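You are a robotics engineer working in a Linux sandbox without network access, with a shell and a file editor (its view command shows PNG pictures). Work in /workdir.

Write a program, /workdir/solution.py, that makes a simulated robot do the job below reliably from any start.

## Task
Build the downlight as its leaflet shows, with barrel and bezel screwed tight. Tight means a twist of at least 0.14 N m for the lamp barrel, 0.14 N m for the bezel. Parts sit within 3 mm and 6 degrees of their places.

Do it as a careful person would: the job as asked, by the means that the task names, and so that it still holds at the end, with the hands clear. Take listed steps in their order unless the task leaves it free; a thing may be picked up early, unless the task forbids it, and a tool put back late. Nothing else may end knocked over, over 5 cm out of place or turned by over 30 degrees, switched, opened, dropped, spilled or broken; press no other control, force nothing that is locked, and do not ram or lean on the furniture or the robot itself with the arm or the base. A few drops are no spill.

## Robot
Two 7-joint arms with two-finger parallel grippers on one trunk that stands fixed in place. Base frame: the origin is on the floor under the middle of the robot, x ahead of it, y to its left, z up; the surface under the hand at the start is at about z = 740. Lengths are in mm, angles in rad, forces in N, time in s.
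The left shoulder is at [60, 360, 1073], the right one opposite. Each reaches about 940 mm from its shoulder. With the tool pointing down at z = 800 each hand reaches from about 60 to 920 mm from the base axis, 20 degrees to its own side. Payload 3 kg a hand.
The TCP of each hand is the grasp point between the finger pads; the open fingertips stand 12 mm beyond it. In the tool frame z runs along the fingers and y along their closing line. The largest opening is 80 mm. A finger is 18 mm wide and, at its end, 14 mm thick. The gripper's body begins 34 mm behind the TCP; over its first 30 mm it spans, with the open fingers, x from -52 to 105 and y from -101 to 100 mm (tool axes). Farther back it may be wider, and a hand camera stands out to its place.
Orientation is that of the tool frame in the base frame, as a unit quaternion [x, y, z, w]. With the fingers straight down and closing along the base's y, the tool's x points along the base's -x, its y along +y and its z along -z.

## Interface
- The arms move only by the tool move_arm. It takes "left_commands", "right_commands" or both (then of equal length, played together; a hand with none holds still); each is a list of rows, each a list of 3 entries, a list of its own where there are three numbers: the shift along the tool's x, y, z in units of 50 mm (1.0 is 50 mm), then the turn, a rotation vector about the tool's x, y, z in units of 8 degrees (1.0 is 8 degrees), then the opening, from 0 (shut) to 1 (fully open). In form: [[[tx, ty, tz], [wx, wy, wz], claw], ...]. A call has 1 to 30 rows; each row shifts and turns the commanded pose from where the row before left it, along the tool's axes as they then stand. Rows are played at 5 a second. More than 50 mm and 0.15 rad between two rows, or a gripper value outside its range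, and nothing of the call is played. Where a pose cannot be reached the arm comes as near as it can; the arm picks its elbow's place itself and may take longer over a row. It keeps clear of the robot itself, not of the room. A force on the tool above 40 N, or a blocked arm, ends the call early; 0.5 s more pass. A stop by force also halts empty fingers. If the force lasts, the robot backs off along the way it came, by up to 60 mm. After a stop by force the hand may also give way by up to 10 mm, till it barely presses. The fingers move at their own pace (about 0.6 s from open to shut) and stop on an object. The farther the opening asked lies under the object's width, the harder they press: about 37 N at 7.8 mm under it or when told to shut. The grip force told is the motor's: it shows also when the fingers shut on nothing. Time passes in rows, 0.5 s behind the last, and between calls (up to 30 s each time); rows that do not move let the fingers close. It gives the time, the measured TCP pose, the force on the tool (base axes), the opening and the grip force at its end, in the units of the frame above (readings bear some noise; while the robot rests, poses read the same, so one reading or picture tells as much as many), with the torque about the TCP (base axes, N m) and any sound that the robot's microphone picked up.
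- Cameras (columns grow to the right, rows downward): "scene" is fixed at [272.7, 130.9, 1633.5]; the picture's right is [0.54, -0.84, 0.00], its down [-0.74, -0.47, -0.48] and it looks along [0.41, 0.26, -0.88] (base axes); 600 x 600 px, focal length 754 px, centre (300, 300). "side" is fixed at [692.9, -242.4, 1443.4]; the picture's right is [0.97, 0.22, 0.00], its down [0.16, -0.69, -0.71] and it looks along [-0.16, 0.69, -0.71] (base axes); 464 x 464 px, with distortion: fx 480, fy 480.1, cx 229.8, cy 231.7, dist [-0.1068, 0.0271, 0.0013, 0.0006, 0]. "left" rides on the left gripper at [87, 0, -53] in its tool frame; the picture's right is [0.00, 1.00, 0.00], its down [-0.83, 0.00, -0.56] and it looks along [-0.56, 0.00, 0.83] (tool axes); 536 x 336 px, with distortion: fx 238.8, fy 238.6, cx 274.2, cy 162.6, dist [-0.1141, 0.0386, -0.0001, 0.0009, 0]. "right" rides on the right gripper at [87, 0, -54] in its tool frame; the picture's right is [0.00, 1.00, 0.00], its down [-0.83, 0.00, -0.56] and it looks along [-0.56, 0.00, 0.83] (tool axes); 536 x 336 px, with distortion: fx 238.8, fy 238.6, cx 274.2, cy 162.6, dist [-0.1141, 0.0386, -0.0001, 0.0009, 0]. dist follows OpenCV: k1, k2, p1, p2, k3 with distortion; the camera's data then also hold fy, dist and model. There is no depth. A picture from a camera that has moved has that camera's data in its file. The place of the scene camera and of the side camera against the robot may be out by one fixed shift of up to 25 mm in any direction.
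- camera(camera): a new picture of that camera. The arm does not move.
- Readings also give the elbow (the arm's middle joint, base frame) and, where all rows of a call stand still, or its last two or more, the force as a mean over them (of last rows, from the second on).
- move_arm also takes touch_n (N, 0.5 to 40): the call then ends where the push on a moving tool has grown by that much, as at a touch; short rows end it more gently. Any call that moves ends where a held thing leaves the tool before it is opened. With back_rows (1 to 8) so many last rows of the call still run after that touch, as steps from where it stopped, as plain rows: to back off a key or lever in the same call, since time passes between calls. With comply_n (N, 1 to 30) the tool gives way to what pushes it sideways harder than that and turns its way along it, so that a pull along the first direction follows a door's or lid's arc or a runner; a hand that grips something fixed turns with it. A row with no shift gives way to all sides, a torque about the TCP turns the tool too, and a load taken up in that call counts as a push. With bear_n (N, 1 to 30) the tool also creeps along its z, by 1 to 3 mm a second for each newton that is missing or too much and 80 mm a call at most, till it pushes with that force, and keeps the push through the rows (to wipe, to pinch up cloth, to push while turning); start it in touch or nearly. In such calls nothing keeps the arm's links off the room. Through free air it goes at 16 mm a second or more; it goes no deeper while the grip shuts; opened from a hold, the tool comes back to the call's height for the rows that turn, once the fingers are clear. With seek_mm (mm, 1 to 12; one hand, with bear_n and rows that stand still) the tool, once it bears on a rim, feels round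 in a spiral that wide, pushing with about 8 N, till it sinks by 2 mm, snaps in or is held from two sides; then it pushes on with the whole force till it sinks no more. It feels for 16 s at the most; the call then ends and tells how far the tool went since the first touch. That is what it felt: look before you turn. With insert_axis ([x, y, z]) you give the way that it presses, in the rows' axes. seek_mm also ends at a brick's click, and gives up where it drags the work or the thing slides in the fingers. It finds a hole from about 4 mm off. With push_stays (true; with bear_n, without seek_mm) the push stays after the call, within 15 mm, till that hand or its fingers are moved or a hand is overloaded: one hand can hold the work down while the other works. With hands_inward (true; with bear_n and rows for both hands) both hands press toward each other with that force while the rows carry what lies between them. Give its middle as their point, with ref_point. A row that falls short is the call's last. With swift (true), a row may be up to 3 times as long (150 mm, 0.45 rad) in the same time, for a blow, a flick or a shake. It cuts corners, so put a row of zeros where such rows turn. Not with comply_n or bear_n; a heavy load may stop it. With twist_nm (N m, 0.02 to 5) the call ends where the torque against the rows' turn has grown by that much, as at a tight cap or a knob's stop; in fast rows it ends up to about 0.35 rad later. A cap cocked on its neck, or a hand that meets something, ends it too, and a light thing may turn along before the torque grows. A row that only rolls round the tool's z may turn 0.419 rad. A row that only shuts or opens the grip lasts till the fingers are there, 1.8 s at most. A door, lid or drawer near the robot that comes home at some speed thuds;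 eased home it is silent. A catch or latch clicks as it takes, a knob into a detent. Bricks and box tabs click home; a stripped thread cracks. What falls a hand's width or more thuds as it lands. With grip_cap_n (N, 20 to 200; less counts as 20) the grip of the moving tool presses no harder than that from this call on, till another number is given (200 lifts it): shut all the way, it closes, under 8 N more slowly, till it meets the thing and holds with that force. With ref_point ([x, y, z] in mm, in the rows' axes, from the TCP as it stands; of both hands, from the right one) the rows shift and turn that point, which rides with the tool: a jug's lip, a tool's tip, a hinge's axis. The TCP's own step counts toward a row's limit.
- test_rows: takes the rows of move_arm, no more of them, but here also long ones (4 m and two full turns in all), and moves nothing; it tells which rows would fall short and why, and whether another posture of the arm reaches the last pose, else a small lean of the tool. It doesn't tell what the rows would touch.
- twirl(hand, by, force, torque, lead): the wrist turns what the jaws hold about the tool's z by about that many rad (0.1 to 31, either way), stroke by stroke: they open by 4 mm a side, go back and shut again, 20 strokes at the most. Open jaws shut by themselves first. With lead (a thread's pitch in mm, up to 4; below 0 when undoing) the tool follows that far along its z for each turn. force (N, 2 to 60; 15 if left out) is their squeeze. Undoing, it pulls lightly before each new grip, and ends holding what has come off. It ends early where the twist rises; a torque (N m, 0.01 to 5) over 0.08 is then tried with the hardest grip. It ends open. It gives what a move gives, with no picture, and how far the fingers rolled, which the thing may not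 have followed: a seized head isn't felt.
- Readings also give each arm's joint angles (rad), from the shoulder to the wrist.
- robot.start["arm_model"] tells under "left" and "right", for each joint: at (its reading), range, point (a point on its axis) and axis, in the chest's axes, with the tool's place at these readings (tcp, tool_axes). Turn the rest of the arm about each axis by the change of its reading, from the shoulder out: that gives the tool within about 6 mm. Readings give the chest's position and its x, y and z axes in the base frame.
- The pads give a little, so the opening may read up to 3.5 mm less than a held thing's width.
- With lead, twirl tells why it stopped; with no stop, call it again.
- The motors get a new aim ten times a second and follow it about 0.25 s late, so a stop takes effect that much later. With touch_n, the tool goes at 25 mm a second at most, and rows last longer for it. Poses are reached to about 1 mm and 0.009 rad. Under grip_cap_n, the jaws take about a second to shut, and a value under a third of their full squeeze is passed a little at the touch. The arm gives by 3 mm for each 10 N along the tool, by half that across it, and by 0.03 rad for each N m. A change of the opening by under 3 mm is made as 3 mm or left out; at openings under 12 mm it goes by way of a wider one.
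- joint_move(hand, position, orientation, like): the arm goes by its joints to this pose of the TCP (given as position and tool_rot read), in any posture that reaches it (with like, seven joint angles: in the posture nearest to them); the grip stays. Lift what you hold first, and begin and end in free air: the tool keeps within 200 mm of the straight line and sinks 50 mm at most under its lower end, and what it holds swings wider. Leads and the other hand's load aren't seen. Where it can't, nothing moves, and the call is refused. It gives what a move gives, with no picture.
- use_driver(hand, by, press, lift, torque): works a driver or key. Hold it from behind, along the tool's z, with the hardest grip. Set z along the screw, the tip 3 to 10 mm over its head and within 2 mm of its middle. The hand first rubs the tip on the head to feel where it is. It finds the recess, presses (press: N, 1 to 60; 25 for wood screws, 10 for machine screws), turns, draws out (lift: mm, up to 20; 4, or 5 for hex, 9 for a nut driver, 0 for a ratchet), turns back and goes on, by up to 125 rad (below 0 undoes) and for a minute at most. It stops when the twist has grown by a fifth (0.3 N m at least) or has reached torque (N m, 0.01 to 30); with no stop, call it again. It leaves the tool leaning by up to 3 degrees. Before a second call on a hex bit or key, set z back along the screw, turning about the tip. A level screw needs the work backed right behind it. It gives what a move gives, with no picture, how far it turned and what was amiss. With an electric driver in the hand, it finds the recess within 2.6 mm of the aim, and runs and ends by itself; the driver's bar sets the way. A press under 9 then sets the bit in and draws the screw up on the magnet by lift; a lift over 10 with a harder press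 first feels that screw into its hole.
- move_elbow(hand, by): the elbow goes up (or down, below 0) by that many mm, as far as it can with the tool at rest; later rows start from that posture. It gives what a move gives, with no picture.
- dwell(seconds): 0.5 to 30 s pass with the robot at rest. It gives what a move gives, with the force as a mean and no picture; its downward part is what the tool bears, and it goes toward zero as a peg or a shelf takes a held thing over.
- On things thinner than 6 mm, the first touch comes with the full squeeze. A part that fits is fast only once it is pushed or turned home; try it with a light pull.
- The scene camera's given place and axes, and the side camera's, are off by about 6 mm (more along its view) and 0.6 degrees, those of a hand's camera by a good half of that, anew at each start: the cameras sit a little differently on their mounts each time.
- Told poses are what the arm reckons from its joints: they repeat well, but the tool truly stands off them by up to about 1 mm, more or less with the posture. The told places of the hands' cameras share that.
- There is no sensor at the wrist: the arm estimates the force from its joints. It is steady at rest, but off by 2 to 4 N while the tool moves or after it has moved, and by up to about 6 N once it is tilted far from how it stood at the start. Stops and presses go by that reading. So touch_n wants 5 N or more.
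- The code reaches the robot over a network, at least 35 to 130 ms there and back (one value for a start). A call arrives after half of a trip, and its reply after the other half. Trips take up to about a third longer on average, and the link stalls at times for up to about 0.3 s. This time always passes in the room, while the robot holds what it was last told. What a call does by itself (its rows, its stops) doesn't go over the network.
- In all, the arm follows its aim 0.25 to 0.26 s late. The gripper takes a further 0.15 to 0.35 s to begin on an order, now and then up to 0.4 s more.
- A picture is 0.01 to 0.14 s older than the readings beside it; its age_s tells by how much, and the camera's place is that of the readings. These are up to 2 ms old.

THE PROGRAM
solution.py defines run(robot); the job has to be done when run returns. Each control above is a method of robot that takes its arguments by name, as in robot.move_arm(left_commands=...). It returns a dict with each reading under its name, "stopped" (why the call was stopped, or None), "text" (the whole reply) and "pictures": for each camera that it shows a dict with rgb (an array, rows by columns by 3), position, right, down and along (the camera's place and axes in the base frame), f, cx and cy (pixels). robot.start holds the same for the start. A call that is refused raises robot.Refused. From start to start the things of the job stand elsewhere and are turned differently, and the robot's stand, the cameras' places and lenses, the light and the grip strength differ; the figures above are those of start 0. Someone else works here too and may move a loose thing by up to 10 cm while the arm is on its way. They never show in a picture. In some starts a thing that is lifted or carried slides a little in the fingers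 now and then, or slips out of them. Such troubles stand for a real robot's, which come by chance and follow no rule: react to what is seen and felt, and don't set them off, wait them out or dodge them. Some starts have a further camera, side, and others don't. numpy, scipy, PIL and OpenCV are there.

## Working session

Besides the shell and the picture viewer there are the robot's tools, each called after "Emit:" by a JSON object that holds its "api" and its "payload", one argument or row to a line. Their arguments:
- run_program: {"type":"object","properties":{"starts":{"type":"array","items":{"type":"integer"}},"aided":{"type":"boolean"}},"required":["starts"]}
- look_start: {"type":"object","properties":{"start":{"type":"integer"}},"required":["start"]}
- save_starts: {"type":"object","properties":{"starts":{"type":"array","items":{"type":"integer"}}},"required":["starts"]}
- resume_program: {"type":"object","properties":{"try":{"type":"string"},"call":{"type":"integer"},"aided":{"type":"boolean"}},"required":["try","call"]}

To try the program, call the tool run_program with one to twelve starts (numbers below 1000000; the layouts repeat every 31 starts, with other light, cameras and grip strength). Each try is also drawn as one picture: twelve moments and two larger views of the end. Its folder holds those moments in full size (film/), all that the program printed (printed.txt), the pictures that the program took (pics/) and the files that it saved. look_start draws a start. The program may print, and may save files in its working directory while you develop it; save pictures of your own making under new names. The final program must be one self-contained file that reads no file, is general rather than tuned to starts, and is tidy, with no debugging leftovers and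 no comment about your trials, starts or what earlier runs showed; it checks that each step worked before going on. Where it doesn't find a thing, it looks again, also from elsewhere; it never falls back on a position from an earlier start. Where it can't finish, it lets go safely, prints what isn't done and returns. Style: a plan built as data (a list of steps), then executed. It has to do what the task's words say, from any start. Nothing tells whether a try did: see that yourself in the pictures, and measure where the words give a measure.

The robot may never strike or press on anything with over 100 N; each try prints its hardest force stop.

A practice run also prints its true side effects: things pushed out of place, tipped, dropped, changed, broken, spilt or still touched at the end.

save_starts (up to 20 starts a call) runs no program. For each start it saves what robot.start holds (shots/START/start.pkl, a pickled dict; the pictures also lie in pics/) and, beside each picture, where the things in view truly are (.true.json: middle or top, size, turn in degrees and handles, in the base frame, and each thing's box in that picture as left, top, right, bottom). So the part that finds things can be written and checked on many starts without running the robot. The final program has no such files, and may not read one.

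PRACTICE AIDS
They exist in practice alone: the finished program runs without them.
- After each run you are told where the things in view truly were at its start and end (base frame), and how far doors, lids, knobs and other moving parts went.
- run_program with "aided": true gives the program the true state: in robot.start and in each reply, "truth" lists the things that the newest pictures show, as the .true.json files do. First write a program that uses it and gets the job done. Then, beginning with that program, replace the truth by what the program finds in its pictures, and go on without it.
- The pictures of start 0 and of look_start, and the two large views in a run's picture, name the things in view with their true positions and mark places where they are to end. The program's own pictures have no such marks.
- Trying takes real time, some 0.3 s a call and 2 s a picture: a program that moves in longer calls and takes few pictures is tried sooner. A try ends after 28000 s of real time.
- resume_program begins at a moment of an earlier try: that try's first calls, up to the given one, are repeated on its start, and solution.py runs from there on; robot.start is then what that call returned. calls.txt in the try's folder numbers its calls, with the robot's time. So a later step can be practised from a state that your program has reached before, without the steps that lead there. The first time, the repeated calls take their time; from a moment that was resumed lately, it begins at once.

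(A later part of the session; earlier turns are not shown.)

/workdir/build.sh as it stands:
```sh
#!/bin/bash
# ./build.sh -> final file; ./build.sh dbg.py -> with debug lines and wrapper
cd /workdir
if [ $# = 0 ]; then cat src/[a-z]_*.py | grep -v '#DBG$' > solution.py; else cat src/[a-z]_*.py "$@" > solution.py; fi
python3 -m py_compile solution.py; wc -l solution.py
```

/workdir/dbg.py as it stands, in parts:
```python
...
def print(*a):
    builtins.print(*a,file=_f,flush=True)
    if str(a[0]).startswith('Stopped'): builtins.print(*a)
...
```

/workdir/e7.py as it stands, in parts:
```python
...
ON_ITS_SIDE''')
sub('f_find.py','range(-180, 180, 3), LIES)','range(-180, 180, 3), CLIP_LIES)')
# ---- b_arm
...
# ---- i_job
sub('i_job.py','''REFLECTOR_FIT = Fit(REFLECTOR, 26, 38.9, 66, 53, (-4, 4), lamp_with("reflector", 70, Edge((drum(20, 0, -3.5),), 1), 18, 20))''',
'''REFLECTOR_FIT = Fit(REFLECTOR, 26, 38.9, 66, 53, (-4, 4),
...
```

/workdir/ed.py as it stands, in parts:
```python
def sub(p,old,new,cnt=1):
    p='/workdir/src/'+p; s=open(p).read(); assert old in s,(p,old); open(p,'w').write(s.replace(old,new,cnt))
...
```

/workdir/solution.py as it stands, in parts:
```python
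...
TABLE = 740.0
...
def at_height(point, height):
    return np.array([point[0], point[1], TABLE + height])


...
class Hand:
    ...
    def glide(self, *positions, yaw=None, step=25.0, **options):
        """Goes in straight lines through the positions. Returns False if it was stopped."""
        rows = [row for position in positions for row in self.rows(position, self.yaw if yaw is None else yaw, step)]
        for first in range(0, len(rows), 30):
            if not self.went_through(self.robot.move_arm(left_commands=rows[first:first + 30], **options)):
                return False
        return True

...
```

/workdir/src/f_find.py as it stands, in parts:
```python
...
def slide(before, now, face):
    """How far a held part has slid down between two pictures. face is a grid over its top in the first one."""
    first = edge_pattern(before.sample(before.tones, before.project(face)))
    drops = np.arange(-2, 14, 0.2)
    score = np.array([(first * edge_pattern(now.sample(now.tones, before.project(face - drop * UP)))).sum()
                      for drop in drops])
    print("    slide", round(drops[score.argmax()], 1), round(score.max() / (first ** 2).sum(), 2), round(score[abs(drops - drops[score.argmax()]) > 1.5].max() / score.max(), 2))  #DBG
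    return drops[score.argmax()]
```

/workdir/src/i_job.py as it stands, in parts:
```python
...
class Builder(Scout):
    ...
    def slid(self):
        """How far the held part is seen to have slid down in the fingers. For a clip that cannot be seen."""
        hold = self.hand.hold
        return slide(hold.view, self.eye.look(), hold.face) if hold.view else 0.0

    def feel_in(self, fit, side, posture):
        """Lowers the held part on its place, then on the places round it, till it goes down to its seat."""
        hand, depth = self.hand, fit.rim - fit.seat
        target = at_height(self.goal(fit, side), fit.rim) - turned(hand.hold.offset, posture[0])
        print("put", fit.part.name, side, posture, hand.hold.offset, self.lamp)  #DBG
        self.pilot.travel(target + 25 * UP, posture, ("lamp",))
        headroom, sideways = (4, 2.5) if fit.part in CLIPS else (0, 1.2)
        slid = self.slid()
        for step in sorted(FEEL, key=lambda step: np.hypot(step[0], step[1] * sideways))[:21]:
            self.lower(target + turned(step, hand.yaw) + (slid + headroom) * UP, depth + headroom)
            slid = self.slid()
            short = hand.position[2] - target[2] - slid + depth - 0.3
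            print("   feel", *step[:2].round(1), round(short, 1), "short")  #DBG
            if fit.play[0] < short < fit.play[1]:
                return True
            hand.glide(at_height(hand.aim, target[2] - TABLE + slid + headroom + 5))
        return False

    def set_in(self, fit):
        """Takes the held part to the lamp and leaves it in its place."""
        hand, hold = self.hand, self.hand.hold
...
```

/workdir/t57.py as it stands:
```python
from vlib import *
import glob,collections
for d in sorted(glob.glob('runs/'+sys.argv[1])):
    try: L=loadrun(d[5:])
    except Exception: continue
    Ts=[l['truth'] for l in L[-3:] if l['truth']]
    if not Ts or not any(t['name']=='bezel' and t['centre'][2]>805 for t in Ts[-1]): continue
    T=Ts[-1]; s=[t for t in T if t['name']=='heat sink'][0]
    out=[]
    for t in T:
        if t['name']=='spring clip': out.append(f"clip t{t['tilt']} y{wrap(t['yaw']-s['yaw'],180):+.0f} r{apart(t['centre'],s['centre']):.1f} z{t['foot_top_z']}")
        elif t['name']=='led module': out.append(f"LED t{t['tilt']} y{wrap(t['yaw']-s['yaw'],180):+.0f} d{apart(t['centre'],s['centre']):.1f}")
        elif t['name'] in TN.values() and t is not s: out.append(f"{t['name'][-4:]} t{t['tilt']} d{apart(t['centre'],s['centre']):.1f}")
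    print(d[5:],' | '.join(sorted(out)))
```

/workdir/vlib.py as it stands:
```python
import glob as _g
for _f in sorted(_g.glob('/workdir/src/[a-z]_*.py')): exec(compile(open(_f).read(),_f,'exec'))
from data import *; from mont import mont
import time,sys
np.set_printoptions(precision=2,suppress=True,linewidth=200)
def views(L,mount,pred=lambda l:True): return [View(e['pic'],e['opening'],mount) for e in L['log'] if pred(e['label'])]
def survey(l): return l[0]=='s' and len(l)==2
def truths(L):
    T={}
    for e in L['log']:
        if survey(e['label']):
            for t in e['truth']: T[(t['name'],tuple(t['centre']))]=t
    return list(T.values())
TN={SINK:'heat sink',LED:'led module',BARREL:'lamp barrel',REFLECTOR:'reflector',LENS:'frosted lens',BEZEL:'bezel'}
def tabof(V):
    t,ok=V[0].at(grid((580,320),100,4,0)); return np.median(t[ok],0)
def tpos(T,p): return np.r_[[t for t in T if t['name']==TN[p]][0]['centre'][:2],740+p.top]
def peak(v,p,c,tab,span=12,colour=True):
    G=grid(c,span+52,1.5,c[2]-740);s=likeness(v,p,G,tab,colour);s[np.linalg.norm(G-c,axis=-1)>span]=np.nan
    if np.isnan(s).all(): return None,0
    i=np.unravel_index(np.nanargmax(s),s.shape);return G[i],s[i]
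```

```bash
cd /workdir && awk '/^take lens/,/^take bezel/' runs/040_start25/out.txt | sed "s/('sink.*('reflector'/('refl'/; s/('barrel.*0)//" | cut -c1-200 | head -90; python3 t57.py '0[23]*' | sed 's/.*lens t/lens t/' | cut -c1-14 | sort | uniq -c
```

```text
take lens [-45.   20.   -0.5]
     pic 65 call 427 ('refl', 633, 267, 800, 72, 0) 
     sight lens 0.92 (0.97, array([660.74, 158.56, 752.  ]))
   seen [-0.53  0.06  0.  ]
     pic 66 call 429 ('refl', 633, 267, 800, 72, 0) 
     sight lens 0.91 (0.98, array([660.99, 158.36, 752.  ]))
   seen [0.31 0.04 0.  ]
   grip [-0.09  0.14 -0.25] 38.3
     pic 67 call 434 ('refl', 633, 267, 800, 72, 0) 
     pic 68 call 438 ('refl', 633, 267, 800, 72, 0) ('lens', 663, 237, 898, -48, 20) 
     sight lamp with the reflector 0.84 (0.72, array([633.77, 267.19, 810.  ]))
   lamp [633.77 267.19 810.  ] [-0.39  0.12  0.  ]
put lens 0 [-45.   20.   -0.5] [  0.14  -0.   -18.1 ] Place(top=array([633.77, 267.19, 810.  ]), yaw=-59.38297973126957, lie=Lie(height=20, tilt=0, roll=0))
     pic 69 call 440 ('refl', 633, 267, 800, 72, 0) ('lens', 634, 267, 841, -48, 1) 
    slide -0.4 0.25 0.81
       -2.2 [ 0.03 -0.19  2.5 ] [ 1.4 -1.6 -0.4]
       -1.0 [0.03 0.11 1.3 ] [ 1.2 -1.1  0.4]
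       0.2 [ 0.13 -0.29 -0.2 ] [ 1.4 -1.3  0.1]
       1.4 [ 0.23 -0.19 -1.1 ] [ 1.5 -0.7 -0.4]
       2.6 [ 0.13  0.01 -2.2 ] [ 1.9 -1.2 -0.2]
       3.8 [ 0.23  0.01 -2.3 ] [ 1.6 -1.5  2.7]
     pic 70 call 449 ('refl', 633, 267, 800, 72, 0) ('lens', 634, 267, 813, -48, 0) 
    slide 8.2 0.28 0.95
   feel 0.0 0.0 -8.4 short
       -2.2 [-0.23  0.07  1.8 ] [ 2.7  0.3 -0.3]
       -1.0 [-0.23 -0.03  0.9 ] [ 3.1  0.7 -0.1]
       0.2 [-0.23 -0.03 -0.3 ] [ 2.6  1.4 -0.4]
       1.4 [-0.23  0.17 -1.1 ] [2.6 1.4 0. ]
       2.6 [-0.03 -0.03 -2.6 ] [ 3.3  1.3 -0.3]
       3.8 [-0.13 -0.13 -3.7 ] [2.3 0.9 0.2]
       5.0 [-0.13 -0.03 -4.7 ] [ 1.9  0.8 -0.4]
       6.2 [-0.03  0.07 -6.2 ] [ 2.   0.8 -0.9]
       7.4 [-0.23  0.07 -7.4 ] [ 1.7 -0.1 -0.8]
       8.6 [-0.03 -0.03 -8.6 ] [ 1.9  0.9 -0.2]
     pic 71 call 463 ('refl', 633, 267, 800, 72, 0) ('lens', 633, 268, 816, -48, 0) 
    slide 8.2 0.26 0.96
   feel -0.9 0.0 -6.0 short
       -2.2 [0.6  0.34 2.6 ] [-0.1 -1.1 -1.8]
       -1.0 [0.5  0.44 1.3 ] [-0.1 -1.1 -1.4]
       0.2 [0.6  0.54 0.4 ] [-0.1  0.  -0.8]
       1.4 [ 0.7   0.54 -0.7 ] [ 0.1 -0.1 -1.1]
       2.6 [ 0.6   0.44 -2.1 ] [-0.2 -0.3 -0.5]
       3.8 [ 0.7   0.34 -3.3 ] [ 0.2 -0.1 -0.9]
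       5.0 [ 0.9   0.24 -4.5 ] [ 0.  -0.3 -0.8]
       6.2 [ 0.9   0.04 -5.6 ] [0.6 0.2 0. ]
       7.4 [ 0.8   0.24 -6.9 ] [0.4 0.6 0.1]
       8.6 [ 0.9   0.24 -7.8 ] [-0.7  0.1  0.2]
     pic 72 call 477 ('refl', 633, 267, 800, 72, 0) ('lens', 636, 267, 817, -48, 0) 
    slide -0.4 0.31 0.84
   feel 0.9 0.0 3.8 short
       -2.2 [-0.23  0.44  2.4 ] [ 1.8 -0.6  0.2]
       -1.0 [-0.13  0.24  0.8 ] [ 1.3 -0.5 -1.3]
       0.2 [-0.23  0.24 -0.3 ] [ 1.5 -0.6 -1.5]
       1.4 [-0.13  0.44 -1.4 ] [ 1.4 -0.9 -1.2]
       2.6 [-0.33  0.34 -2.4 ] [ 1.1 -0.9  1.2]
       3.8 [-0.33  0.34 -2.5 ] [ 1.3 -1.1  2.6]
     pic 73 call 487 ('refl', 633, 267, 800, 73, 0) ('lens', 632, 267, 813, -48, 0) 
    slide -0.4 0.28 0.96
   feel 0.0 -0.9 0.2 short
     pic 74 call 492 ('refl', 633, 267, 800, 73, 0) ('lens', 632, 267, 813, -48, 0) 
     pic 75 call 494 ('refl', 633, 267, 800, 73, 0) ('lens', 632, 267, 813, -48, 0) 
     sight lamp with the lens 0.86 (0.95, array([632.82, 267.04, 819.  ]))
     sight lamp with the lens 0.83 (0.99, array([633.08, 267.13, 819.  ]))
   lamp [632.75 266.97 819.49] [-1.02 -0.23  0.49]
Step 11: set the bezel on.
take bezel [-75.    0.   -0.5]
      7 lens t0 d0.0 |
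     10 lens t0 d1.0 |
      6 lens t0 d1.4 |
      1 lens t0 d2.0 |
```

```bash
cd /workdir && cat > t60.py <<'E'
import re,glob
for f in sorted(glob.glob('runs/0[34]*/out.txt')):
    seq=[];name=None
    def flush():
        if seq and any(isinstance(s,tuple) and (s[2]>0.75 or abs(s[0])>1.3) for s in seq): print(f[5:-8],name,post,seq[:9])
    for l in open(f):
        m=re.match(r'put ([a-zA-Z ]+?) \d+ (\[.*?\])',l)
        if m:
            flush(); seq=[]; name=m[1]; post=m[2]
        m=re.match(r'\s+feel \S+ \S+ (\S+) short',l)
        if m and name: seq.append(float(m[1]))
        m=re.match(r'\s+slide (\S+) (\S+) (\S+)',l)
        if m and name: seq.append(tuple(map(float,m.groups())))
    flush()
E
python3 t60.py | sed 's/  */ /g'
```

```text
030_start17 barrel [ 0. 0. -0.5] [(6.2, 0.18, 0.7), (4.4, 0.23, 0.91), 11.1, (4.8, 0.2, 0.99), 10.6, (3.0, 0.22, 0.96), 12.4, (4.2, 0.21, 0.77), 11.0]
031_start14 bezel [-60. 30. -0.5] [(-0.0, 0.82, 0.19), (4.2, 0.55, 0.39), -0.6]
037_start17 bezel [60. 0. -0.5] [(1.4, 0.61, 0.36), (1.4, 0.49, 0.56), -0.3]
037_start20 LED module [-67.99 0. -0.5 ] [(3.0, 0.66, 0.52), (3.0, 0.7, 0.5), -0.2]
037_start20 lens [ 0. 0. -0.5] [(5.2, 0.48, 0.43), (5.0, 0.45, 0.61), 0.3]
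040_start25 lens [-45. 20. -0.5] [(-0.4, 0.25, 0.81), (8.2, 0.28, 0.95), -8.4, (8.2, 0.26, 0.96), -6.0, (-0.4, 0.31, 0.84), 3.8, (-0.4, 0.28, 0.96), 0.2]
040_start26 lens [-45. 0. -0.5] [(5.4, 0.31, 0.52), (5.2, 0.28, 0.46), 0.8]
040_start27 bezel [ 0. 10. -0.5] [(-0.0, 0.7, 0.39), (0.2, 0.55, 0.76), -1.0]
040_start28 LED module [46.98 0. -0.5 ] [(-0.0, 0.8, 0.46), (-0.0, 0.82, 0.46), 6.0, (-0.0, 0.82, 0.47), 6.9, (2.6, 0.79, 0.5), -0.5]
040_start29 LED module [-8.73 0. -0.5 ] [(1.4, 0.73, 0.55), (1.4, 0.72, 0.54), 0.6]
040_start3 bezel [ 0. 0. -0.5] [(1.8, 0.58, 0.43), (1.8, 0.49, 0.7), -0.7]
040_start8 barrel [ 0. -30. -0.5] [(-0.0, 0.39, 0.85), (0.2, 0.58, 0.91), -0.5]
```

```bash
cd /workdir && cat > e8.py <<'E'
from ed import *
sub('f_find.py','''                      for drop in drops])
''','''                      for drop in drops])
    score *= 1 - drops / 80   # of two drops that fit about as well, the lesser is likelier
''')
sub('i_job.py','''        """Lowers the held part on its place, then on the places round it, till it goes down to its seat."""
''','''        """Lowers the held part on its place, then on the places round it, till it goes down to its seat.

        A part that keeps going deeper than that has turned in the fingers."""
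''')
sub('i_job.py','''        slid = self.slid()
        for step in''','''        slid, too_deep = self.slid(), 0
        for step in''')
sub('i_job.py','''                return True
            hand.glide(at_height(hand.aim, target[2] - TABLE + slid + headroom + 5))
''','''                return True
            too_deep += short <= fit.play[0]
            if too_deep == 4:
                break
            hand.glide(at_height(hand.aim, target[2] - TABLE + slid + headroom + 5))
''')
E
python3 e8.py; ./build.sh; awk 'length>120{print length": "$0}' solution.py; grep -n -i 'start\|trial\|debug\|DBG\|open(' solution.py; sed -n 1,40p solution.py; grep -n -B3 -A3 '^# -----' solution.py | grep -c '^[0-9]*-$'
```

```text
1623 solution.py
175:    def __init__(self, start):
176:        model = start["arm_model"]["left"]
177:        chest, axes = np.array(start["chest position"]), np.array(start["chest axes"])
258:        self.read(robot.start)
321:        start = self.robot.start
322:        way = np.array([450.0, -330.0, 1100.0]) - start["right_position"]
323:        shift = Rotation.from_quat(start["right_tool_rot"]).inv().apply(way) / 12 / 50
435:        self.hand, self.arm = hand, Kinematics(hand.robot.start)
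1163:        """Does a step, looking the table over and starting anew whenever something is lost."""
"""Builds the downlight with the left arm, guided by the camera on its hand.

The steps are listed in PLAN at the end. Lengths are in mm, in the base frame unless said otherwise. Yaw, pitch, tilt
and roll are in degrees, joint angles in rad."""
from contextlib import suppress
from dataclasses import dataclass, replace
from itertools import combinations, product

import cv2
import numpy as np
from scipy import ndimage
from scipy.optimize import least_squares, minimize
from scipy.spatial import KDTree
from scipy.spatial.transform import Rotation
from scipy.stats import siegelslopes

TABLE = 740.0
UP = np.array([0.0, 0.0, 1.0])
YAWS = np.arange(-180, 181, 15)
TIP = 13.0   # the fingertips beyond the TCP
# The hand's camera in the tool frame: its place, and its right, down and along as columns.
CAMERA = np.array([87.0, 0.0, -53.0])
CAMERA_AXES = np.array([[0.0, -0.83, -0.56], [1.0, 0.0, 0.0], [0.0, -0.56, 0.83]])


class Failed(Exception):
    """A step cannot be finished."""


class Lost(Exception):
    """Something is not where it was thought to be: the table has to be looked over again."""


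def heading(yaw):
    """The level unit vector that points to yaw (degrees)."""
    return np.array([np.cos(np.radians(yaw)), np.sin(np.radians(yaw)), 0.0])


def attitude(yaw, pitch=0.0):
    """Tool axes for fingers down and the camera facing yaw; pitch swings the fingers that way."""
20
```

Emit:
{"api": "run_program", "payload": {
  "starts": [100,101,102,103,104,105,106,107,108,109]
}}

```text
start 100: the program ran to its end; ended at 925 s after 819 calls; force stops 1, the hardest at 40 N; side effects: none; picture: runs/041_start100/film.png
truly, at the start (base frame, mm): heat sink middle [511.0, 74.0, 763.0], turned 85.0 degrees; led module middle [783.0, 182.0, 744.0], turned 84.0 degrees; spring clip middle [746.0, 323.0, 754.0], turned -112.0 degrees; spring clip middle [775.0, 394.0, 754.0], turned 68.0 degrees; reflector middle [583.0, 155.0, 750.0], turned 93.0 degrees; frosted lens middle [774.0, 253.0, 746.0], turned -5.0 degrees; lamp barrel middle [616.0, 300.0, 757.0], turned -152.0 degrees; bezel middle [528.0, 442.0, 750.0], turned -101.0 degrees; blue plug middle [488.0, -22.0, 746.0], turned 90.0 degrees; red plug middle [540.0, -22.0, 746.0], turned 90.0 degrees; green plug middle [592.0, -22.0, 746.0], turned 90.0 degrees; yellow plug middle [644.0, -22.0, 746.0], turned 90.0 degrees
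truly, at the end (base frame, mm): heat sink middle [515.0, 177.0, 763.0], turned -111.0 degrees; led module middle [515.0, 177.0, 784.0], turned -111.0 degrees; spring clip middle [499.0, 134.0, 762.0], turned -111.0 degrees; spring clip middle [532.0, 221.0, 762.0], turned 69.0 degrees; reflector middle [515.0, 177.0, 800.0], turned -4.0 degrees; frosted lens middle [514.0, 177.0, 813.0], turned -103.0 degrees; lamp barrel middle [515.0, 177.0, 789.0], turned 29.0 degrees; bezel middle [515.0, 177.0, 811.0], turned 162.0 degrees; red plug middle [540.0, -22.0, 746.0], turned 90.0 degrees; blue plug middle [488.0, -22.0, 746.0], turned 90.0 degrees; green plug middle [592.0, -22.0, 746.0], turned 90.0 degrees; yellow plug middle [644.0, -22.0, 746.0], turned 90.0 degrees; clip holder middle [761.0, 359.0, 748.0], turned -112.0 degrees
Step 1: look the table over.
Step 2: calibrate the hand's camera.
  Looking again: the heat sink is not where it was.
Step 3: give the heat sink room.
Step 4: put the first clip in.
Step 5: put the second clip in.
Step 6: set the LED module on its pins.
Step 7: set the barrel on.
  Looking again: the barrel slips out of the fingers.
  Looking again: the barrel slips out of the fingers.
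Step 8: screw the barrel tight.
  Twist of 0.25 N m under a push of 27 N.
Step 9: put the reflector in.
Step 10: lay the lens on.
Step 11: set the bezel on.
Step 12: screw the bezel tight.
  Twist of 0.27 N m under a push of 25 N.
The downlight is built.

start 101: the program ran to its end; ended at 852 s after 777 calls; force stops 0; side effects: none; picture: runs/041_start101/film.png
truly, at the start (base frame, mm): heat sink middle [607.0, 96.0, 763.0], turned 169.0 degrees; led module middle [486.0, 74.0, 744.0], turned -103.0 degrees; spring clip middle [521.0, 318.0, 754.0], turned -75.0 degrees; spring clip middle [501.0, 392.0, 754.0], turned 105.0 degrees; reflector middle [529.0, 205.0, 750.0], turned -109.0 degrees; frosted lens middle [302.0, 66.0, 746.0], turned -66.0 degrees; lamp barrel middle [298.0, 309.0, 757.0], turned 128.0 degrees; bezel middle [399.0, 140.0, 750.0], turned -167.0 degrees; yellow plug middle [444.0, -22.0, 746.0], turned 90.0 degrees; green plug middle [392.0, -22.0, 746.0], turned 90.0 degrees; red plug middle [340.0, -22.0, 746.0], turned 90.0 degrees; blue plug middle [288.0, -22.0, 746.0], turned 90.0 degrees; clip holder middle [511.0, 355.0, 748.0], turned -75.0 degrees; wiring chart middle [807.0, -215.0, 933.0], turned -90.0 degrees; downlight leaflet middle [770.0, 286.0, 873.0], turned -86.0 degrees
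truly, at the end (base frame, mm): heat sink middle [421.0, 287.0, 763.0], turned -147.0 degrees; led module middle [421.0, 286.0, 784.0], turned 32.0 degrees; spring clip middle [460.0, 312.0, 762.0], turned 33.0 degrees; spring clip middle [382.0, 261.0, 762.0], turned -147.0 degrees; reflector middle [421.0, 287.0, 800.0], turned 151.0 degrees; frosted lens middle [421.0, 286.0, 813.0], turned -166.0 degrees; lamp barrel middle [421.0, 287.0, 789.0], turned -109.0 degrees; bezel middle [421.0, 287.0, 811.0], turned 91.0 degrees; clip holder middle [511.0, 355.0, 748.0], turned -75.0 degrees; downlight leaflet middle [770.0, 286.0, 873.0], turned -86.0 degrees; yellow plug middle [444.0, -22.0, 746.0], turned 90.0 degrees; green plug middle [392.0, -22.0, 746.0], turned 90.0 degrees; red plug middle [340.0, -22.0, 746.0], turned 90.0 degrees; socket lid middle [572.0, -555.0, 794.0], turned to -0.0 degrees (shut 0.0, open 115.0); blue plug middle [288.0, -22.0, 746.0], turned 90.0 degrees; red sample socket middle [568.0, -555.0, 768.0], turned -90.0 degrees
truly, parts that move: brown mailer left inner wall turns from 90 (shut) to 0 (open) degrees: 0 at the start, 0 to 0 on the way, 0 at the end; socket lid turns from 0 (shut) to 115 (open) degrees: -0 at the start, -0 to -0 on the way, -0 at the end
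Step 1: look the table over.
Step 2: calibrate the hand's camera.
Step 3: give the heat sink room.
Step 4: put the first clip in.
Step 5: put the second clip in.
Step 6: set the LED module on its pins.
Step 7: set the barrel on.
Step 8: screw the barrel tight.
  Twist of 0.13 N m under a push of 25 N.
  Twist of 0.21 N m under a push of 27 N.
Step 9: put the reflector in.
Step 10: lay the lens on.
Step 11: set the bezel on.
  Looking again: the bezel is not where it was.
Step 12: screw the bezel tight.
  Twist of 0.24 N m under a push of 25 N.
The downlight is built.

start 102: the program ran to its end; ended at 832 s after 749 calls; force stops 0; side effects: none; picture: runs/041_start102/film.png
truly, at the start (base frame, mm): heat sink middle [634.0, 298.0, 763.0], turned 104.0 degrees; led module middle [503.0, 196.0, 744.0], turned 178.0 degrees; spring clip middle [768.0, 363.0, 754.0], turned -77.0 degrees; spring clip middle [750.0, 438.0, 754.0], turned 103.0 degrees; reflector middle [418.0, 437.0, 750.0], turned -67.0 degrees; frosted lens middle [580.0, 220.0, 746.0], turned -115.0 degrees; lamp barrel middle [578.0, 472.0, 757.0], turned 138.0 degrees; bezel middle [532.0, 111.0, 750.0], turned -170.0 degrees; blue plug middle [438.0, 28.0, 746.0], turned 90.0 degrees; red plug middle [490.0, 28.0, 746.0], turned 90.0 degrees; green plug middle [542.0, 28.0, 746.0], turned 90.0 degrees; yellow plug middle [594.0, 28.0, 746.0], turned 90.0 degrees
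truly, at the end (base frame, mm): heat sink middle [633.0, 286.0, 763.0], turned -75.0 degrees; led module middle [633.0, 286.0, 784.0], turned -77.0 degrees; spring clip middle [621.0, 331.0, 762.0], turned 105.0 degrees; spring clip middle [645.0, 241.0, 762.0], turned -75.0 degrees; reflector middle [633.0, 286.0, 800.0], turned -166.0 degrees; frosted lens middle [633.0, 285.0, 813.0], turned 158.0 degrees; lamp barrel middle [633.0, 286.0, 789.0], turned -41.0 degrees; bezel middle [633.0, 286.0, 811.0], turned 103.0 degrees; clip holder middle [759.0, 402.0, 748.0], turned -77.0 degrees; downlight leaflet middle [912.0, 286.0, 873.0], turned -89.0 degrees; yellow plug middle [594.0, 28.0, 746.0], turned 90.0 degrees; green plug middle [542.0, 28.0, 746.0], turned 90.0 degrees; red plug middle [490.0, 28.0, 746.0], turned 90.0 degrees; blue plug middle [438.0, 28.0, 746.0], turned 90.0 degrees; brown mailer left inner wall middle [543.0, -527.0, 741.0], turned to 0.0 degrees (shut 90.0, open 0.0); brown mailer left wall top middle [543.0, -564.0, 741.0], turned to 0.0 degrees (shut 90.0, open 0.0)
truly, parts that move: brown mailer left inner wall turns from 90 (shut) to 0 (open) degrees: 0 at the start, 0 to 0 on the way, 0 at the end; socket lid turns from 0 (shut) to 115 (open) degrees: -0 at the start, -0 to -0 on the way, -0 at the end; brown mailer left wall top turns from 90 (shut) to 0 (open) degrees: 0 at the start, 0 to 0 on the way, 0 at the end
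Step 1: look the table over.
Step 2: calibrate the hand's camera.
Step 3: give the heat sink room.
Step 4: put the first clip in.
Step 5: put the second clip in.
Step 6: set the LED module on its pins.
Step 7: set the barrel on.
Step 8: screw the barrel tight.
  Twist of 0.25 N m under a push of 25 N.
Step 9: put the reflector in.
Step 10: lay the lens on.
Step 11: set the bezel on.
Step 12: screw the bezel tight.
  Twist of 0.18 N m under a push of 25 N.
The downlight is built.

start 103: the program ran to its end; ended at 1032 s after 920 calls; force stops 0; side effects: none; picture: runs/041_start103/film.png
truly, at the start (base frame, mm): heat sink middle [497.0, 58.0, 763.0], turned 55.0 degrees; led module middle [544.0, 311.0, 744.0], turned -106.0 degrees; spring clip middle [620.0, 335.0, 754.0], turned -100.0 degrees; spring clip middle [634.0, 411.0, 754.0], turned 80.0 degrees; reflector middle [410.0, 251.0, 750.0], turned 79.0 degrees; frosted lens middle [376.0, 466.0, 746.0], turned 139.0 degrees; lamp barrel middle [625.0, 500.0, 757.0], turned -176.0 degrees; bezel middle [564.0, 206.0, 750.0], turned 66.0 degrees; blue plug middle [388.0, -22.0, 746.0], turned 90.0 degrees; red plug middle [440.0, -22.0, 746.0], turned 90.0 degrees; clip holder middle [627.0, 373.0, 748.0], turned -100.0 degrees; green plug middle [492.0, -22.0, 746.0], turned 90.0 degrees; yellow plug middle [544.0, -22.0, 746.0], turned 90.0 degrees
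truly, at the end (base frame, mm): heat sink middle [473.0, 132.0, 763.0], turned 143.0 degrees; led module middle [473.0, 132.0, 784.0], turned 143.0 degrees; spring clip middle [511.0, 104.0, 762.0], turned -37.0 degrees; spring clip middle [436.0, 160.0, 762.0], turned 143.0 degrees; reflector middle [474.0, 131.0, 800.0], turned -18.0 degrees; frosted lens middle [474.0, 132.0, 813.0], turned 30.0 degrees; lamp barrel middle [473.0, 132.0, 789.0], turned 116.0 degrees; bezel middle [473.0, 132.0, 811.0], turned -28.0 degrees; green plug middle [492.0, -22.0, 746.0], turned 90.0 degrees; red plug middle [440.0, -22.0, 746.0], turned 90.0 degrees; yellow plug middle [544.0, -22.0, 746.0], turned 90.0 degrees; blue plug middle [388.0, -22.0, 746.0], turned 90.0 degrees; clip holder middle [607.0, 396.0, 748.0], turned -101.0 degrees; downlight leaflet middle [857.0, 273.0, 873.0], turned -81.0 degrees; brown mailer left inner wall middle [493.0, -577.0, 741.0], turned to 0.0 degrees (shut 90.0, open 0.0); socket lid middle [672.0, -555.0, 794.0], turned to -0.0 degrees (shut 0.0, open 115.0)
truly, parts that move: brown mailer left inner wall turns from 90 (shut) to 0 (open) degrees: 0 at the start, 0 to 0 on the way, 0 at the end; socket lid turns from 0 (shut) to 115 (open) degrees: -0 at the start, -0 to -0 on the way, -0 at the end
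Step 1: look the table over.
Step 2: calibrate the hand's camera.
Step 3: give the heat sink room.
  Looking again: the heat sink slips out of the fingers.
Step 4: put the first clip in.
Step 5: put the second clip in.
Step 6: set the LED module on its pins.
Step 7: set the barrel on.
  Looking again: the barrel slips out of the fingers.
  Looking again: the barrel is not between the fingers.
Step 8: screw the barrel tight.
  Twist of 0.26 N m under a push of 25 N.
Step 9: put the reflector in.
Step 10: lay the lens on.
Step 11: set the bezel on.
Step 12: screw the bezel tight.
  Twist of 0.20 N m under a push of 25 N.
The downlight is built.

start 104: the program ran to its end; ended at 800 s after 720 calls; force stops 0; side effects: none; picture: runs/041_start104/film.png
truly, at the start (base frame, mm): heat sink middle [533.0, 62.0, 763.0], turned -13.0 degrees; led module middle [451.0, 468.0, 744.0], turned 159.0 degrees; spring clip middle [578.0, 410.0, 754.0], turned -116.0 degrees; spring clip middle [612.0, 478.0, 754.0], turned 64.0 degrees; reflector middle [398.0, 229.0, 750.0], turned -160.0 degrees; frosted lens middle [416.0, 312.0, 746.0], turned 179.0 degrees; lamp barrel middle [488.0, 291.0, 757.0], turned -27.0 degrees; bezel middle [585.0, 215.0, 750.0], turned 112.0 degrees; green plug middle [492.0, -22.0, 746.0], turned 90.0 degrees; red plug middle [440.0, -22.0, 746.0], turned 90.0 degrees; yellow plug middle [544.0, -22.0, 746.0], turned 90.0 degrees; blue plug middle [388.0, -22.0, 746.0], turned 90.0 degrees; clip holder middle [595.0, 444.0, 748.0], turned -116.0 degrees
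truly, at the end (base frame, mm): heat sink middle [505.0, 147.0, 763.0], turned 113.0 degrees; led module middle [505.0, 147.0, 784.0], turned -66.0 degrees; spring clip middle [523.0, 104.0, 762.0], turned -67.0 degrees; spring clip middle [487.0, 190.0, 762.0], turned 113.0 degrees; reflector middle [505.0, 147.0, 800.0], turned 111.0 degrees; frosted lens middle [505.0, 146.0, 813.0], turned 89.0 degrees; lamp barrel middle [505.0, 147.0, 789.0], turned 146.0 degrees; bezel middle [505.0, 147.0, 811.0], turned 23.0 degrees; green plug middle [492.0, -22.0, 746.0], turned 90.0 degrees; yellow plug middle [544.0, -22.0, 746.0], turned 90.0 degrees; red plug middle [440.0, -22.0, 746.0], turned 90.0 degrees; blue plug middle [388.0, -22.0, 746.0], turned 90.0 degrees; downlight leaflet middle [817.0, 286.0, 873.0], turned -93.0 degrees; clip holder middle [595.0, 444.0, 748.0], turned -116.0 degrees; brown mailer left inner wall middle [493.0, -577.0, 741.0], turned to 0.0 degrees (shut 90.0, open 0.0); socket lid middle [672.0, -555.0, 794.0], turned to -0.0 degrees (shut 0.0, open 115.0)
truly, parts that move: brown mailer left inner wall turns from 90 (shut) to 0 (open) degrees: 0 at the start, 0 to 0 on the way, 0 at the end; socket lid turns from 0 (shut) to 115 (open) degrees: -0 at the start, -0 to -0 on the way, -0 at the end
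Step 1: look the table over.
Step 2: calibrate the hand's camera.
Step 3: give the heat sink room.
Step 4: put the first clip in.
Step 5: put the second clip in.
Step 6: set the LED module on its pins.
Step 7: set the barrel on.
Step 8: screw the barrel tight.
  Twist of 0.33 N m under a push of 25 N.
Step 9: put the reflector in.
Step 10: lay the lens on.
Step 11: set the bezel on.
Step 12: screw the bezel tight.
  Twist of 0.19 N m under a push of 25 N.
The downlight is built.

start 105: the program ran to its end; ended at 737 s after 693 calls; force stops 0; side effects: none; picture: runs/041_start105/film.png
truly, at the start (base frame, mm): heat sink middle [557.0, 193.0, 763.0], turned 91.0 degrees; led module middle [525.0, 271.0, 744.0], turned -24.0 degrees; spring clip middle [767.0, 305.0, 754.0], turned -87.0 degrees; spring clip middle [763.0, 381.0, 754.0], turned 93.0 degrees; reflector middle [698.0, 157.0, 750.0], turned 63.0 degrees; frosted lens middle [633.0, 274.0, 746.0], turned -128.0 degrees; lamp barrel middle [492.0, 85.0, 757.0], turned 132.0 degrees; bezel middle [652.0, 382.0, 750.0], turned -43.0 degrees; blue plug middle [488.0, -22.0, 746.0], turned 90.0 degrees; red plug middle [540.0, -22.0, 746.0], turned 90.0 degrees; green plug middle [592.0, -22.0, 746.0], turned 90.0 degrees; yellow plug middle [644.0, -22.0, 746.0], turned 90.0 degrees
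truly, at the end (base frame, mm): heat sink middle [560.0, 171.0, 763.0], turned -35.0 degrees; led module middle [559.0, 171.0, 784.0], turned 144.0 degrees; spring clip middle [522.0, 198.0, 762.0], turned 145.0 degrees; spring clip middle [598.0, 145.0, 762.0], turned -35.0 degrees; reflector middle [559.0, 171.0, 800.0], turned -29.0 degrees; frosted lens middle [559.0, 171.0, 813.0], turned 140.0 degrees; lamp barrel middle [560.0, 171.0, 789.0], turned -57.0 degrees; bezel middle [560.0, 171.0, 811.0], turned -135.0 degrees; green plug middle [592.0, -22.0, 746.0], turned 90.0 degrees; red plug middle [540.0, -22.0, 746.0], turned 90.0 degrees; yellow plug middle [644.0, -22.0, 746.0], turned 90.0 degrees; blue plug middle [488.0, -22.0, 746.0], turned 90.0 degrees; clip holder middle [765.0, 343.0, 748.0], turned -87.0 degrees; downlight leaflet middle [967.0, 290.0, 873.0], turned -103.0 degrees
Step 1: look the table over.
Step 2: calibrate the hand's camera.
Step 3: give the heat sink room.
Step 4: put the first clip in.
Step 5: put the second clip in.
Step 6: set the LED module on its pins.
Step 7: set the barrel on.
Step 8: screw the barrel tight.
  Twist of 0.21 N m under a push of 25 N.
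Step 9: put the reflector in.
Step 10: lay the lens on.
Step 11: set the bezel on.
Step 12: screw the bezel tight.
  Twist of 0.20 N m under a push of 25 N.
The downlight is built.

start 106: the program ran to its end; ended at 733 s after 682 calls; force stops 0; side effects: none; picture: runs/041_start106/film.png
truly, at the start (base frame, mm): heat sink middle [668.0, 124.0, 763.0], turned -10.0 degrees; led module middle [555.0, 152.0, 744.0], turned 72.0 degrees; spring clip middle [683.0, 380.0, 754.0], turned -117.0 degrees; spring clip middle [718.0, 448.0, 754.0], turned 63.0 degrees; reflector middle [547.0, 221.0, 750.0], turned 72.0 degrees; frosted lens middle [587.0, 43.0, 746.0], turned -17.0 degrees; lamp barrel middle [689.0, 269.0, 757.0], turned -148.0 degrees; bezel middle [508.0, 314.0, 750.0], turned 3.0 degrees; green plug middle [592.0, -22.0, 746.0], turned 90.0 degrees; yellow plug middle [644.0, -22.0, 746.0], turned 90.0 degrees; red plug middle [540.0, -22.0, 746.0], turned 90.0 degrees; blue plug middle [488.0, -22.0, 746.0], turned 90.0 degrees; clip holder middle [700.0, 414.0, 748.0], turned -117.0 degrees; wiring chart middle [1007.0, -215.0, 933.0], turned -90.0 degrees
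truly, at the end (base frame, mm): heat sink middle [668.0, 136.0, 763.0], turned 177.0 degrees; led module middle [669.0, 137.0, 784.0], turned 177.0 degrees; spring clip middle [622.0, 139.0, 762.0], turned 177.0 degrees; spring clip middle [715.0, 134.0, 762.0], turned -3.0 degrees; reflector middle [669.0, 136.0, 800.0], turned -16.0 degrees; frosted lens middle [670.0, 136.0, 813.0], turned -105.0 degrees; lamp barrel middle [668.0, 136.0, 789.0], turned 39.0 degrees; bezel middle [668.0, 136.0, 811.0], turned -86.0 degrees; yellow plug middle [644.0, -22.0, 746.0], turned 90.0 degrees; green plug middle [591.0, -16.0, 746.0], turned -91.0 degrees; downlight leaflet middle [908.0, 279.0, 873.0], turned -87.0 degrees; red plug middle [540.0, -22.0, 746.0], turned 90.0 degrees; blue plug middle [488.0, -22.0, 746.0], turned 90.0 degrees; clip holder middle [700.0, 414.0, 748.0], turned -117.0 degrees
Step 1: look the table over.
Step 2: calibrate the hand's camera.
Step 3: give the heat sink room.
Step 4: put the first clip in.
Step 5: put the second clip in.
Step 6: set the LED module on its pins.
Step 7: set the barrel on.
Step 8: screw the barrel tight.
  Twist of 0.19 N m under a push of 25 N.
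Step 9: put the reflector in.
Step 10: lay the lens on.
Step 11: set the bezel on.
Step 12: screw the bezel tight.
  Twist of 0.21 N m under a push of 25 N.
The downlight is built.

start 107: the program ran to its end; ended at 938 s after 902 calls; force stops 0; side effects: none; picture: runs/041_start107/film.png
truly, at the start (base frame, mm): heat sink middle [519.0, 344.0, 763.0], turned 24.0 degrees; led module middle [412.0, 342.0, 744.0], turned -138.0 degrees; spring clip middle [633.0, 328.0, 754.0], turned -104.0 degrees; spring clip middle [652.0, 402.0, 754.0], turned 76.0 degrees; reflector middle [538.0, 247.0, 750.0], turned 126.0 degrees; frosted lens middle [628.0, 252.0, 746.0], turned -111.0 degrees; lamp barrel middle [456.0, 455.0, 757.0], turned 115.0 degrees; bezel middle [657.0, 66.0, 750.0], turned 107.0 degrees; green plug middle [492.0, -22.0, 746.0], turned 90.0 degrees; red plug middle [440.0, -22.0, 746.0], turned 90.0 degrees; yellow plug middle [544.0, -22.0, 746.0], turned 90.0 degrees; blue plug middle [388.0, -22.0, 746.0], turned 90.0 degrees; downlight leaflet middle [837.0, 254.0, 873.0], turned -97.0 degrees
truly, at the end (base frame, mm): heat sink middle [519.0, 344.0, 763.0], turned 57.0 degrees; led module middle [520.0, 345.0, 784.0], turned -125.0 degrees; spring clip middle [544.0, 384.0, 762.0], turned 57.0 degrees; spring clip middle [494.0, 305.0, 762.0], turned -123.0 degrees; reflector middle [520.0, 344.0, 800.0], turned -107.0 degrees; frosted lens middle [521.0, 344.0, 813.0], turned 18.0 degrees; lamp barrel middle [519.0, 344.0, 789.0], turned 144.0 degrees; bezel middle [519.0, 344.0, 811.0], turned -161.0 degrees; clip holder middle [642.0, 365.0, 748.0], turned -104.0 degrees; downlight leaflet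 middle [837.0, 254.0, 873.0], turned -97.0 degrees; yellow plug middle [544.0, -22.0, 746.0], turned 90.0 degrees; green plug middle [492.0, -22.0, 746.0], turned 90.0 degrees; red plug middle [440.0, -22.0, 746.0], turned 90.0 degrees; brown mailer left inner wall middle [493.0, -577.0, 741.0], turned to 0.0 degrees (shut 90.0, open 0.0); socket lid middle [672.0, -555.0, 794.0], turned to -0.0 degrees (shut 0.0, open 115.0); blue plug middle [388.0, -22.0, 746.0], turned 90.0 degrees
truly, parts that move: brown mailer left inner wall turns from 90 (shut) to 0 (open) degrees: 0 at the start, 0 to 0 on the way, 0 at the end; socket lid turns from 0 (shut) to 115 (open) degrees: -0 at the start, -0 to -0 on the way, -0 at the end
Step 1: look the table over.
Step 2: calibrate the hand's camera.
Step 3: give the heat sink room.
Step 4: put the first clip in.
  Looking again: the first clip does not go on as it is held.
Step 5: put the second clip in.
Step 6: set the LED module on its pins.
Step 7: set the barrel on.
Step 8: screw the barrel tight.
  Twist of 0.27 N m under a push of 25 N.
Step 9: put the reflector in.
Step 10: lay the lens on.
Step 11: set the bezel on.
Step 12: screw the bezel tight.
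  Twist of 0.22 N m under a push of 25 N.
The downlight is built.

start 108: the program ran to its end; ended at 807 s after 763 calls; force stops 0; side effects: none; picture: runs/041_start108/film.png
truly, at the start (base frame, mm): heat sink middle [502.0, 373.0, 763.0], turned -75.0 degrees; led module middle [669.0, 225.0, 744.0], turned 150.0 degrees; spring clip middle [636.0, 303.0, 754.0], turned -114.0 degrees; spring clip middle [668.0, 373.0, 754.0], turned 66.0 degrees; reflector middle [493.0, 220.0, 750.0], turned 113.0 degrees; frosted lens middle [562.0, 165.0, 746.0], turned -9.0 degrees; lamp barrel middle [610.0, 456.0, 757.0], turned -129.0 degrees; bezel middle [418.0, 121.0, 750.0], turned -94.0 degrees; yellow plug middle [544.0, -22.0, 746.0], turned 90.0 degrees; green plug middle [492.0, -22.0, 746.0], turned 90.0 degrees; red plug middle [440.0, -22.0, 746.0], turned 90.0 degrees; blue plug middle [388.0, -22.0, 746.0], turned 90.0 degrees; downlight leaflet middle [822.0, 229.0, 873.0], turned -86.0 degrees
truly, at the end (base frame, mm): heat sink middle [504.0, 380.0, 763.0], turned 99.0 degrees; led module middle [504.0, 380.0, 784.0], turned -82.0 degrees; spring clip middle [497.0, 426.0, 762.0], turned 99.0 degrees; spring clip middle [511.0, 334.0, 762.0], turned -81.0 degrees; reflector middle [504.0, 380.0, 800.0], turned 19.0 degrees; frosted lens middle [504.0, 380.0, 813.0], turned -102.0 degrees; lamp barrel middle [504.0, 380.0, 789.0], turned 44.0 degrees; bezel middle [504.0, 380.0, 811.0], turned 174.0 degrees; clip holder middle [652.0, 338.0, 748.0], turned -115.0 degrees; downlight leaflet middle [822.0, 229.0, 873.0], turned -86.0 degrees; brown mailer left inner wall middle [493.0, -577.0, 741.0], turned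 to 0.0 degrees (shut 90.0, open 0.0); socket lid middle [672.0, -555.0, 794.0], turned to -0.0 degrees (shut 0.0, open 115.0)
truly, parts that move: brown mailer left inner wall turns from 90 (shut) to 0 (open) degrees: 0 at the start, 0 to 0 on the way, 0 at the end; socket lid turns from 0 (shut) to 115 (open) degrees: -0 at the start, -0 to -0 on the way, -0 at the end
Step 1: look the table over.
Step 2: calibrate the hand's camera.
Step 3: give the heat sink room.
Step 4: put the first clip in.
Step 5: put the second clip in.
Step 6: set the LED module on its pins.
Step 7: set the barrel on.
Step 8: screw the barrel tight.
  Twist of 0.21 N m under a push of 25 N.
Step 9: put the reflector in.
Step 10: lay the lens on.
Step 11: set the bezel on.
  Looking again: the bezel is not where it was.
Step 12: screw the bezel tight.
  Twist of 0.21 N m under a push of 25 N.
The downlight is built.

start 109: the program ran to its end; ended at 889 s after 817 calls; force stops 0; side effects: none; picture: runs/041_start109/film.png
truly, at the start (base frame, mm): heat sink middle [627.0, 278.0, 763.0], turned 145.0 degrees; led module middle [481.0, 316.0, 744.0], turned 0.0 degrees; spring clip middle [667.0, 429.0, 754.0], turned -83.0 degrees; spring clip middle [657.0, 505.0, 754.0], turned 97.0 degrees; reflector middle [500.0, 436.0, 750.0], turned 153.0 degrees; frosted lens middle [573.0, 486.0, 746.0], turned 88.0 degrees; lamp barrel middle [539.0, 279.0, 757.0], turned -176.0 degrees; bezel middle [614.0, 166.0, 750.0], turned -35.0 degrees; green plug middle [492.0, 78.0, 746.0], turned 90.0 degrees; red plug middle [440.0, 78.0, 746.0], turned 90.0 degrees; yellow plug middle [544.0, 78.0, 746.0], turned 90.0 degrees; blue plug middle [388.0, 78.0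, 746.0], turned 90.0 degrees; clip holder middle [662.0, 467.0, 748.0], turned -83.0 degrees
truly, at the end (base frame, mm): heat sink middle [607.0, 364.0, 763.0], turned -123.0 degrees; led module middle [606.0, 364.0, 784.0], turned 56.0 degrees; spring clip middle [581.0, 325.0, 762.0], turned -123.0 degrees; spring clip middle [632.0, 403.0, 762.0], turned 57.0 degrees; reflector middle [606.0, 364.0, 800.0], turned 10.0 degrees; frosted lens middle [607.0, 363.0, 813.0], turned -55.0 degrees; lamp barrel middle [607.0, 364.0, 789.0], turned -60.0 degrees; bezel middle [607.0, 364.0, 811.0], turned 180.0 degrees; clip holder middle [661.0, 467.0, 748.0], turned -83.0 degrees; downlight leaflet middle [832.0, 375.0, 873.0], turned -83.0 degrees; yellow plug middle [544.0, 78.0, 746.0], turned 90.0 degrees; green plug middle [492.0, 78.0, 746.0], turned 90.0 degrees; brown mailer left inner wall middle [493.0, -477.0, 741.0], turned to 0.0 degrees (shut 90.0, open 0.0); red plug middle [440.0, 78.0, 746.0], turned 90.0 degrees; socket lid middle [672.0, -455.0, 794.0], turned to -0.0 degrees (shut 0.0, open 115.0); brown mailer left wall top middle [493.0, -514.0, 741.0], turned to 0.0 degrees (shut 90.0, open 0.0)
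truly, parts that move: brown mailer left inner wall turns from 90 (shut) to 0 (open) degrees: 0 at the start, 0 to 0 on the way, 0 at the end; socket lid turns from 0 (shut) to 115 (open) degrees: -0 at the start, -0 to -0 on the way, -0 at the end; brown mailer left wall top turns from 90 (shut) to 0 (open) degrees: 0 at the start, 0 to 0 on the way, 0 at the end
Step 1: look the table over.
Step 2: calibrate the hand's camera.
Step 3: give the heat sink room.
Step 4: put the first clip in.
Step 5: put the second clip in.
Step 6: set the LED module on its pins.
Step 7: set the barrel on.
Step 8: screw the barrel tight.
  Twist of 0.25 N m under a push of 25 N.
Step 9: put the reflector in.
Step 10: lay the lens on.
Step 11: set the bezel on.
Step 12: screw the bezel tight.
  Twist of 0.16 N m under a push of 25 N.
  Twist of 0.22 N m under a push of 27 N.
The downlight is built.
```

View /workdir/runs/041_start106/film.png

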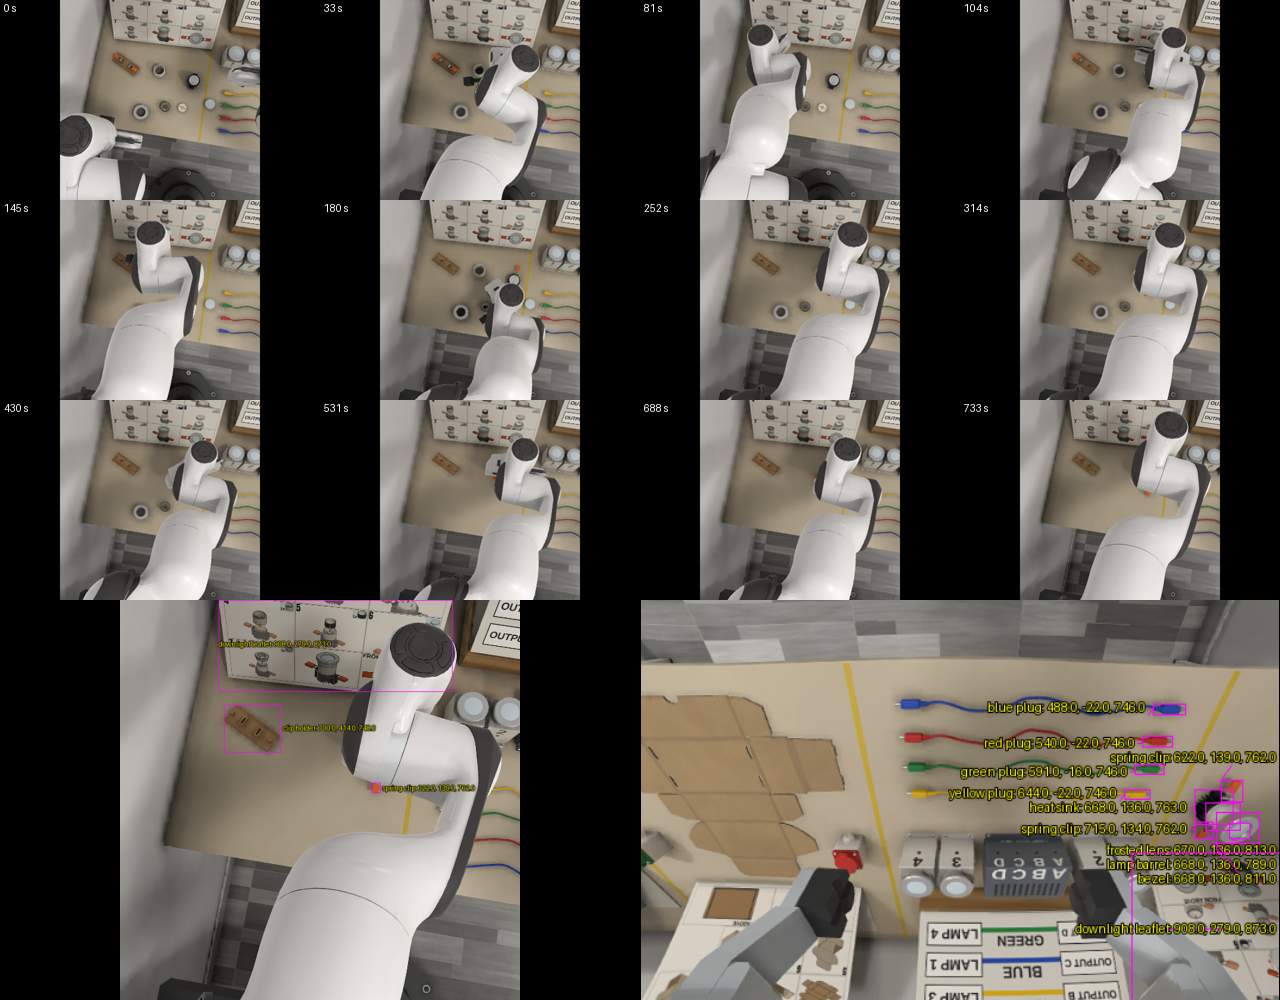

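```bash
cd /workdir; cp solution.py final_041.py; ls runs/041_start106 runs/041_start106/film; ls runs/041_start106/pics | wc -l; ls runs/041_start106/pics | tail -5; sed -n 1,5p runs/041_start106/calls.txt | cut -c1-250; grep -n -i 'stop' runs/041_start100/calls.txt | cut -c1-300
```

```text
runs/041_start106:
calls.txt
film
film.png
pics
printed.txt
solution.py

runs/041_start106/film:
00_0s.png
01_33s.png
02_81s.png
03_104s.png
04_145s.png
05_180s.png
06_252s.png
07_314s.png
08_430s.png
09_531s.png
10_688s.png
11_733s.png
208
692_left.png
702_left.json
702_left.png
731_left.json
731_left.png
1 3.0 s move_arm
2 4.7 s joint_move
3 6.5 s joint_move
4 6.6 s camera
5 7.9 s joint_move
```

```bash
cd /workdir && python3 - <<'E'
import cv2,glob,numpy as np
fs=sorted(glob.glob('runs/041_start106/film/*.png'))
T=[]
for f in fs:
    im=cv2.imread(f); c=cv2.resize(im[250:410,420:600],None,fx=2,fy=2,interpolation=cv2.INTER_CUBIC)
    cv2.putText(c,f.split('/')[-1][:-4],(4,18),0,.6,(0,0,255),2); T.append(c)
print(im.shape)
cv2.imwrite('pics/plug.png',np.vstack([np.hstack(T[i:i+4]) for i in (0,4,8)]))
E
```

```text
(400, 640, 3)
```

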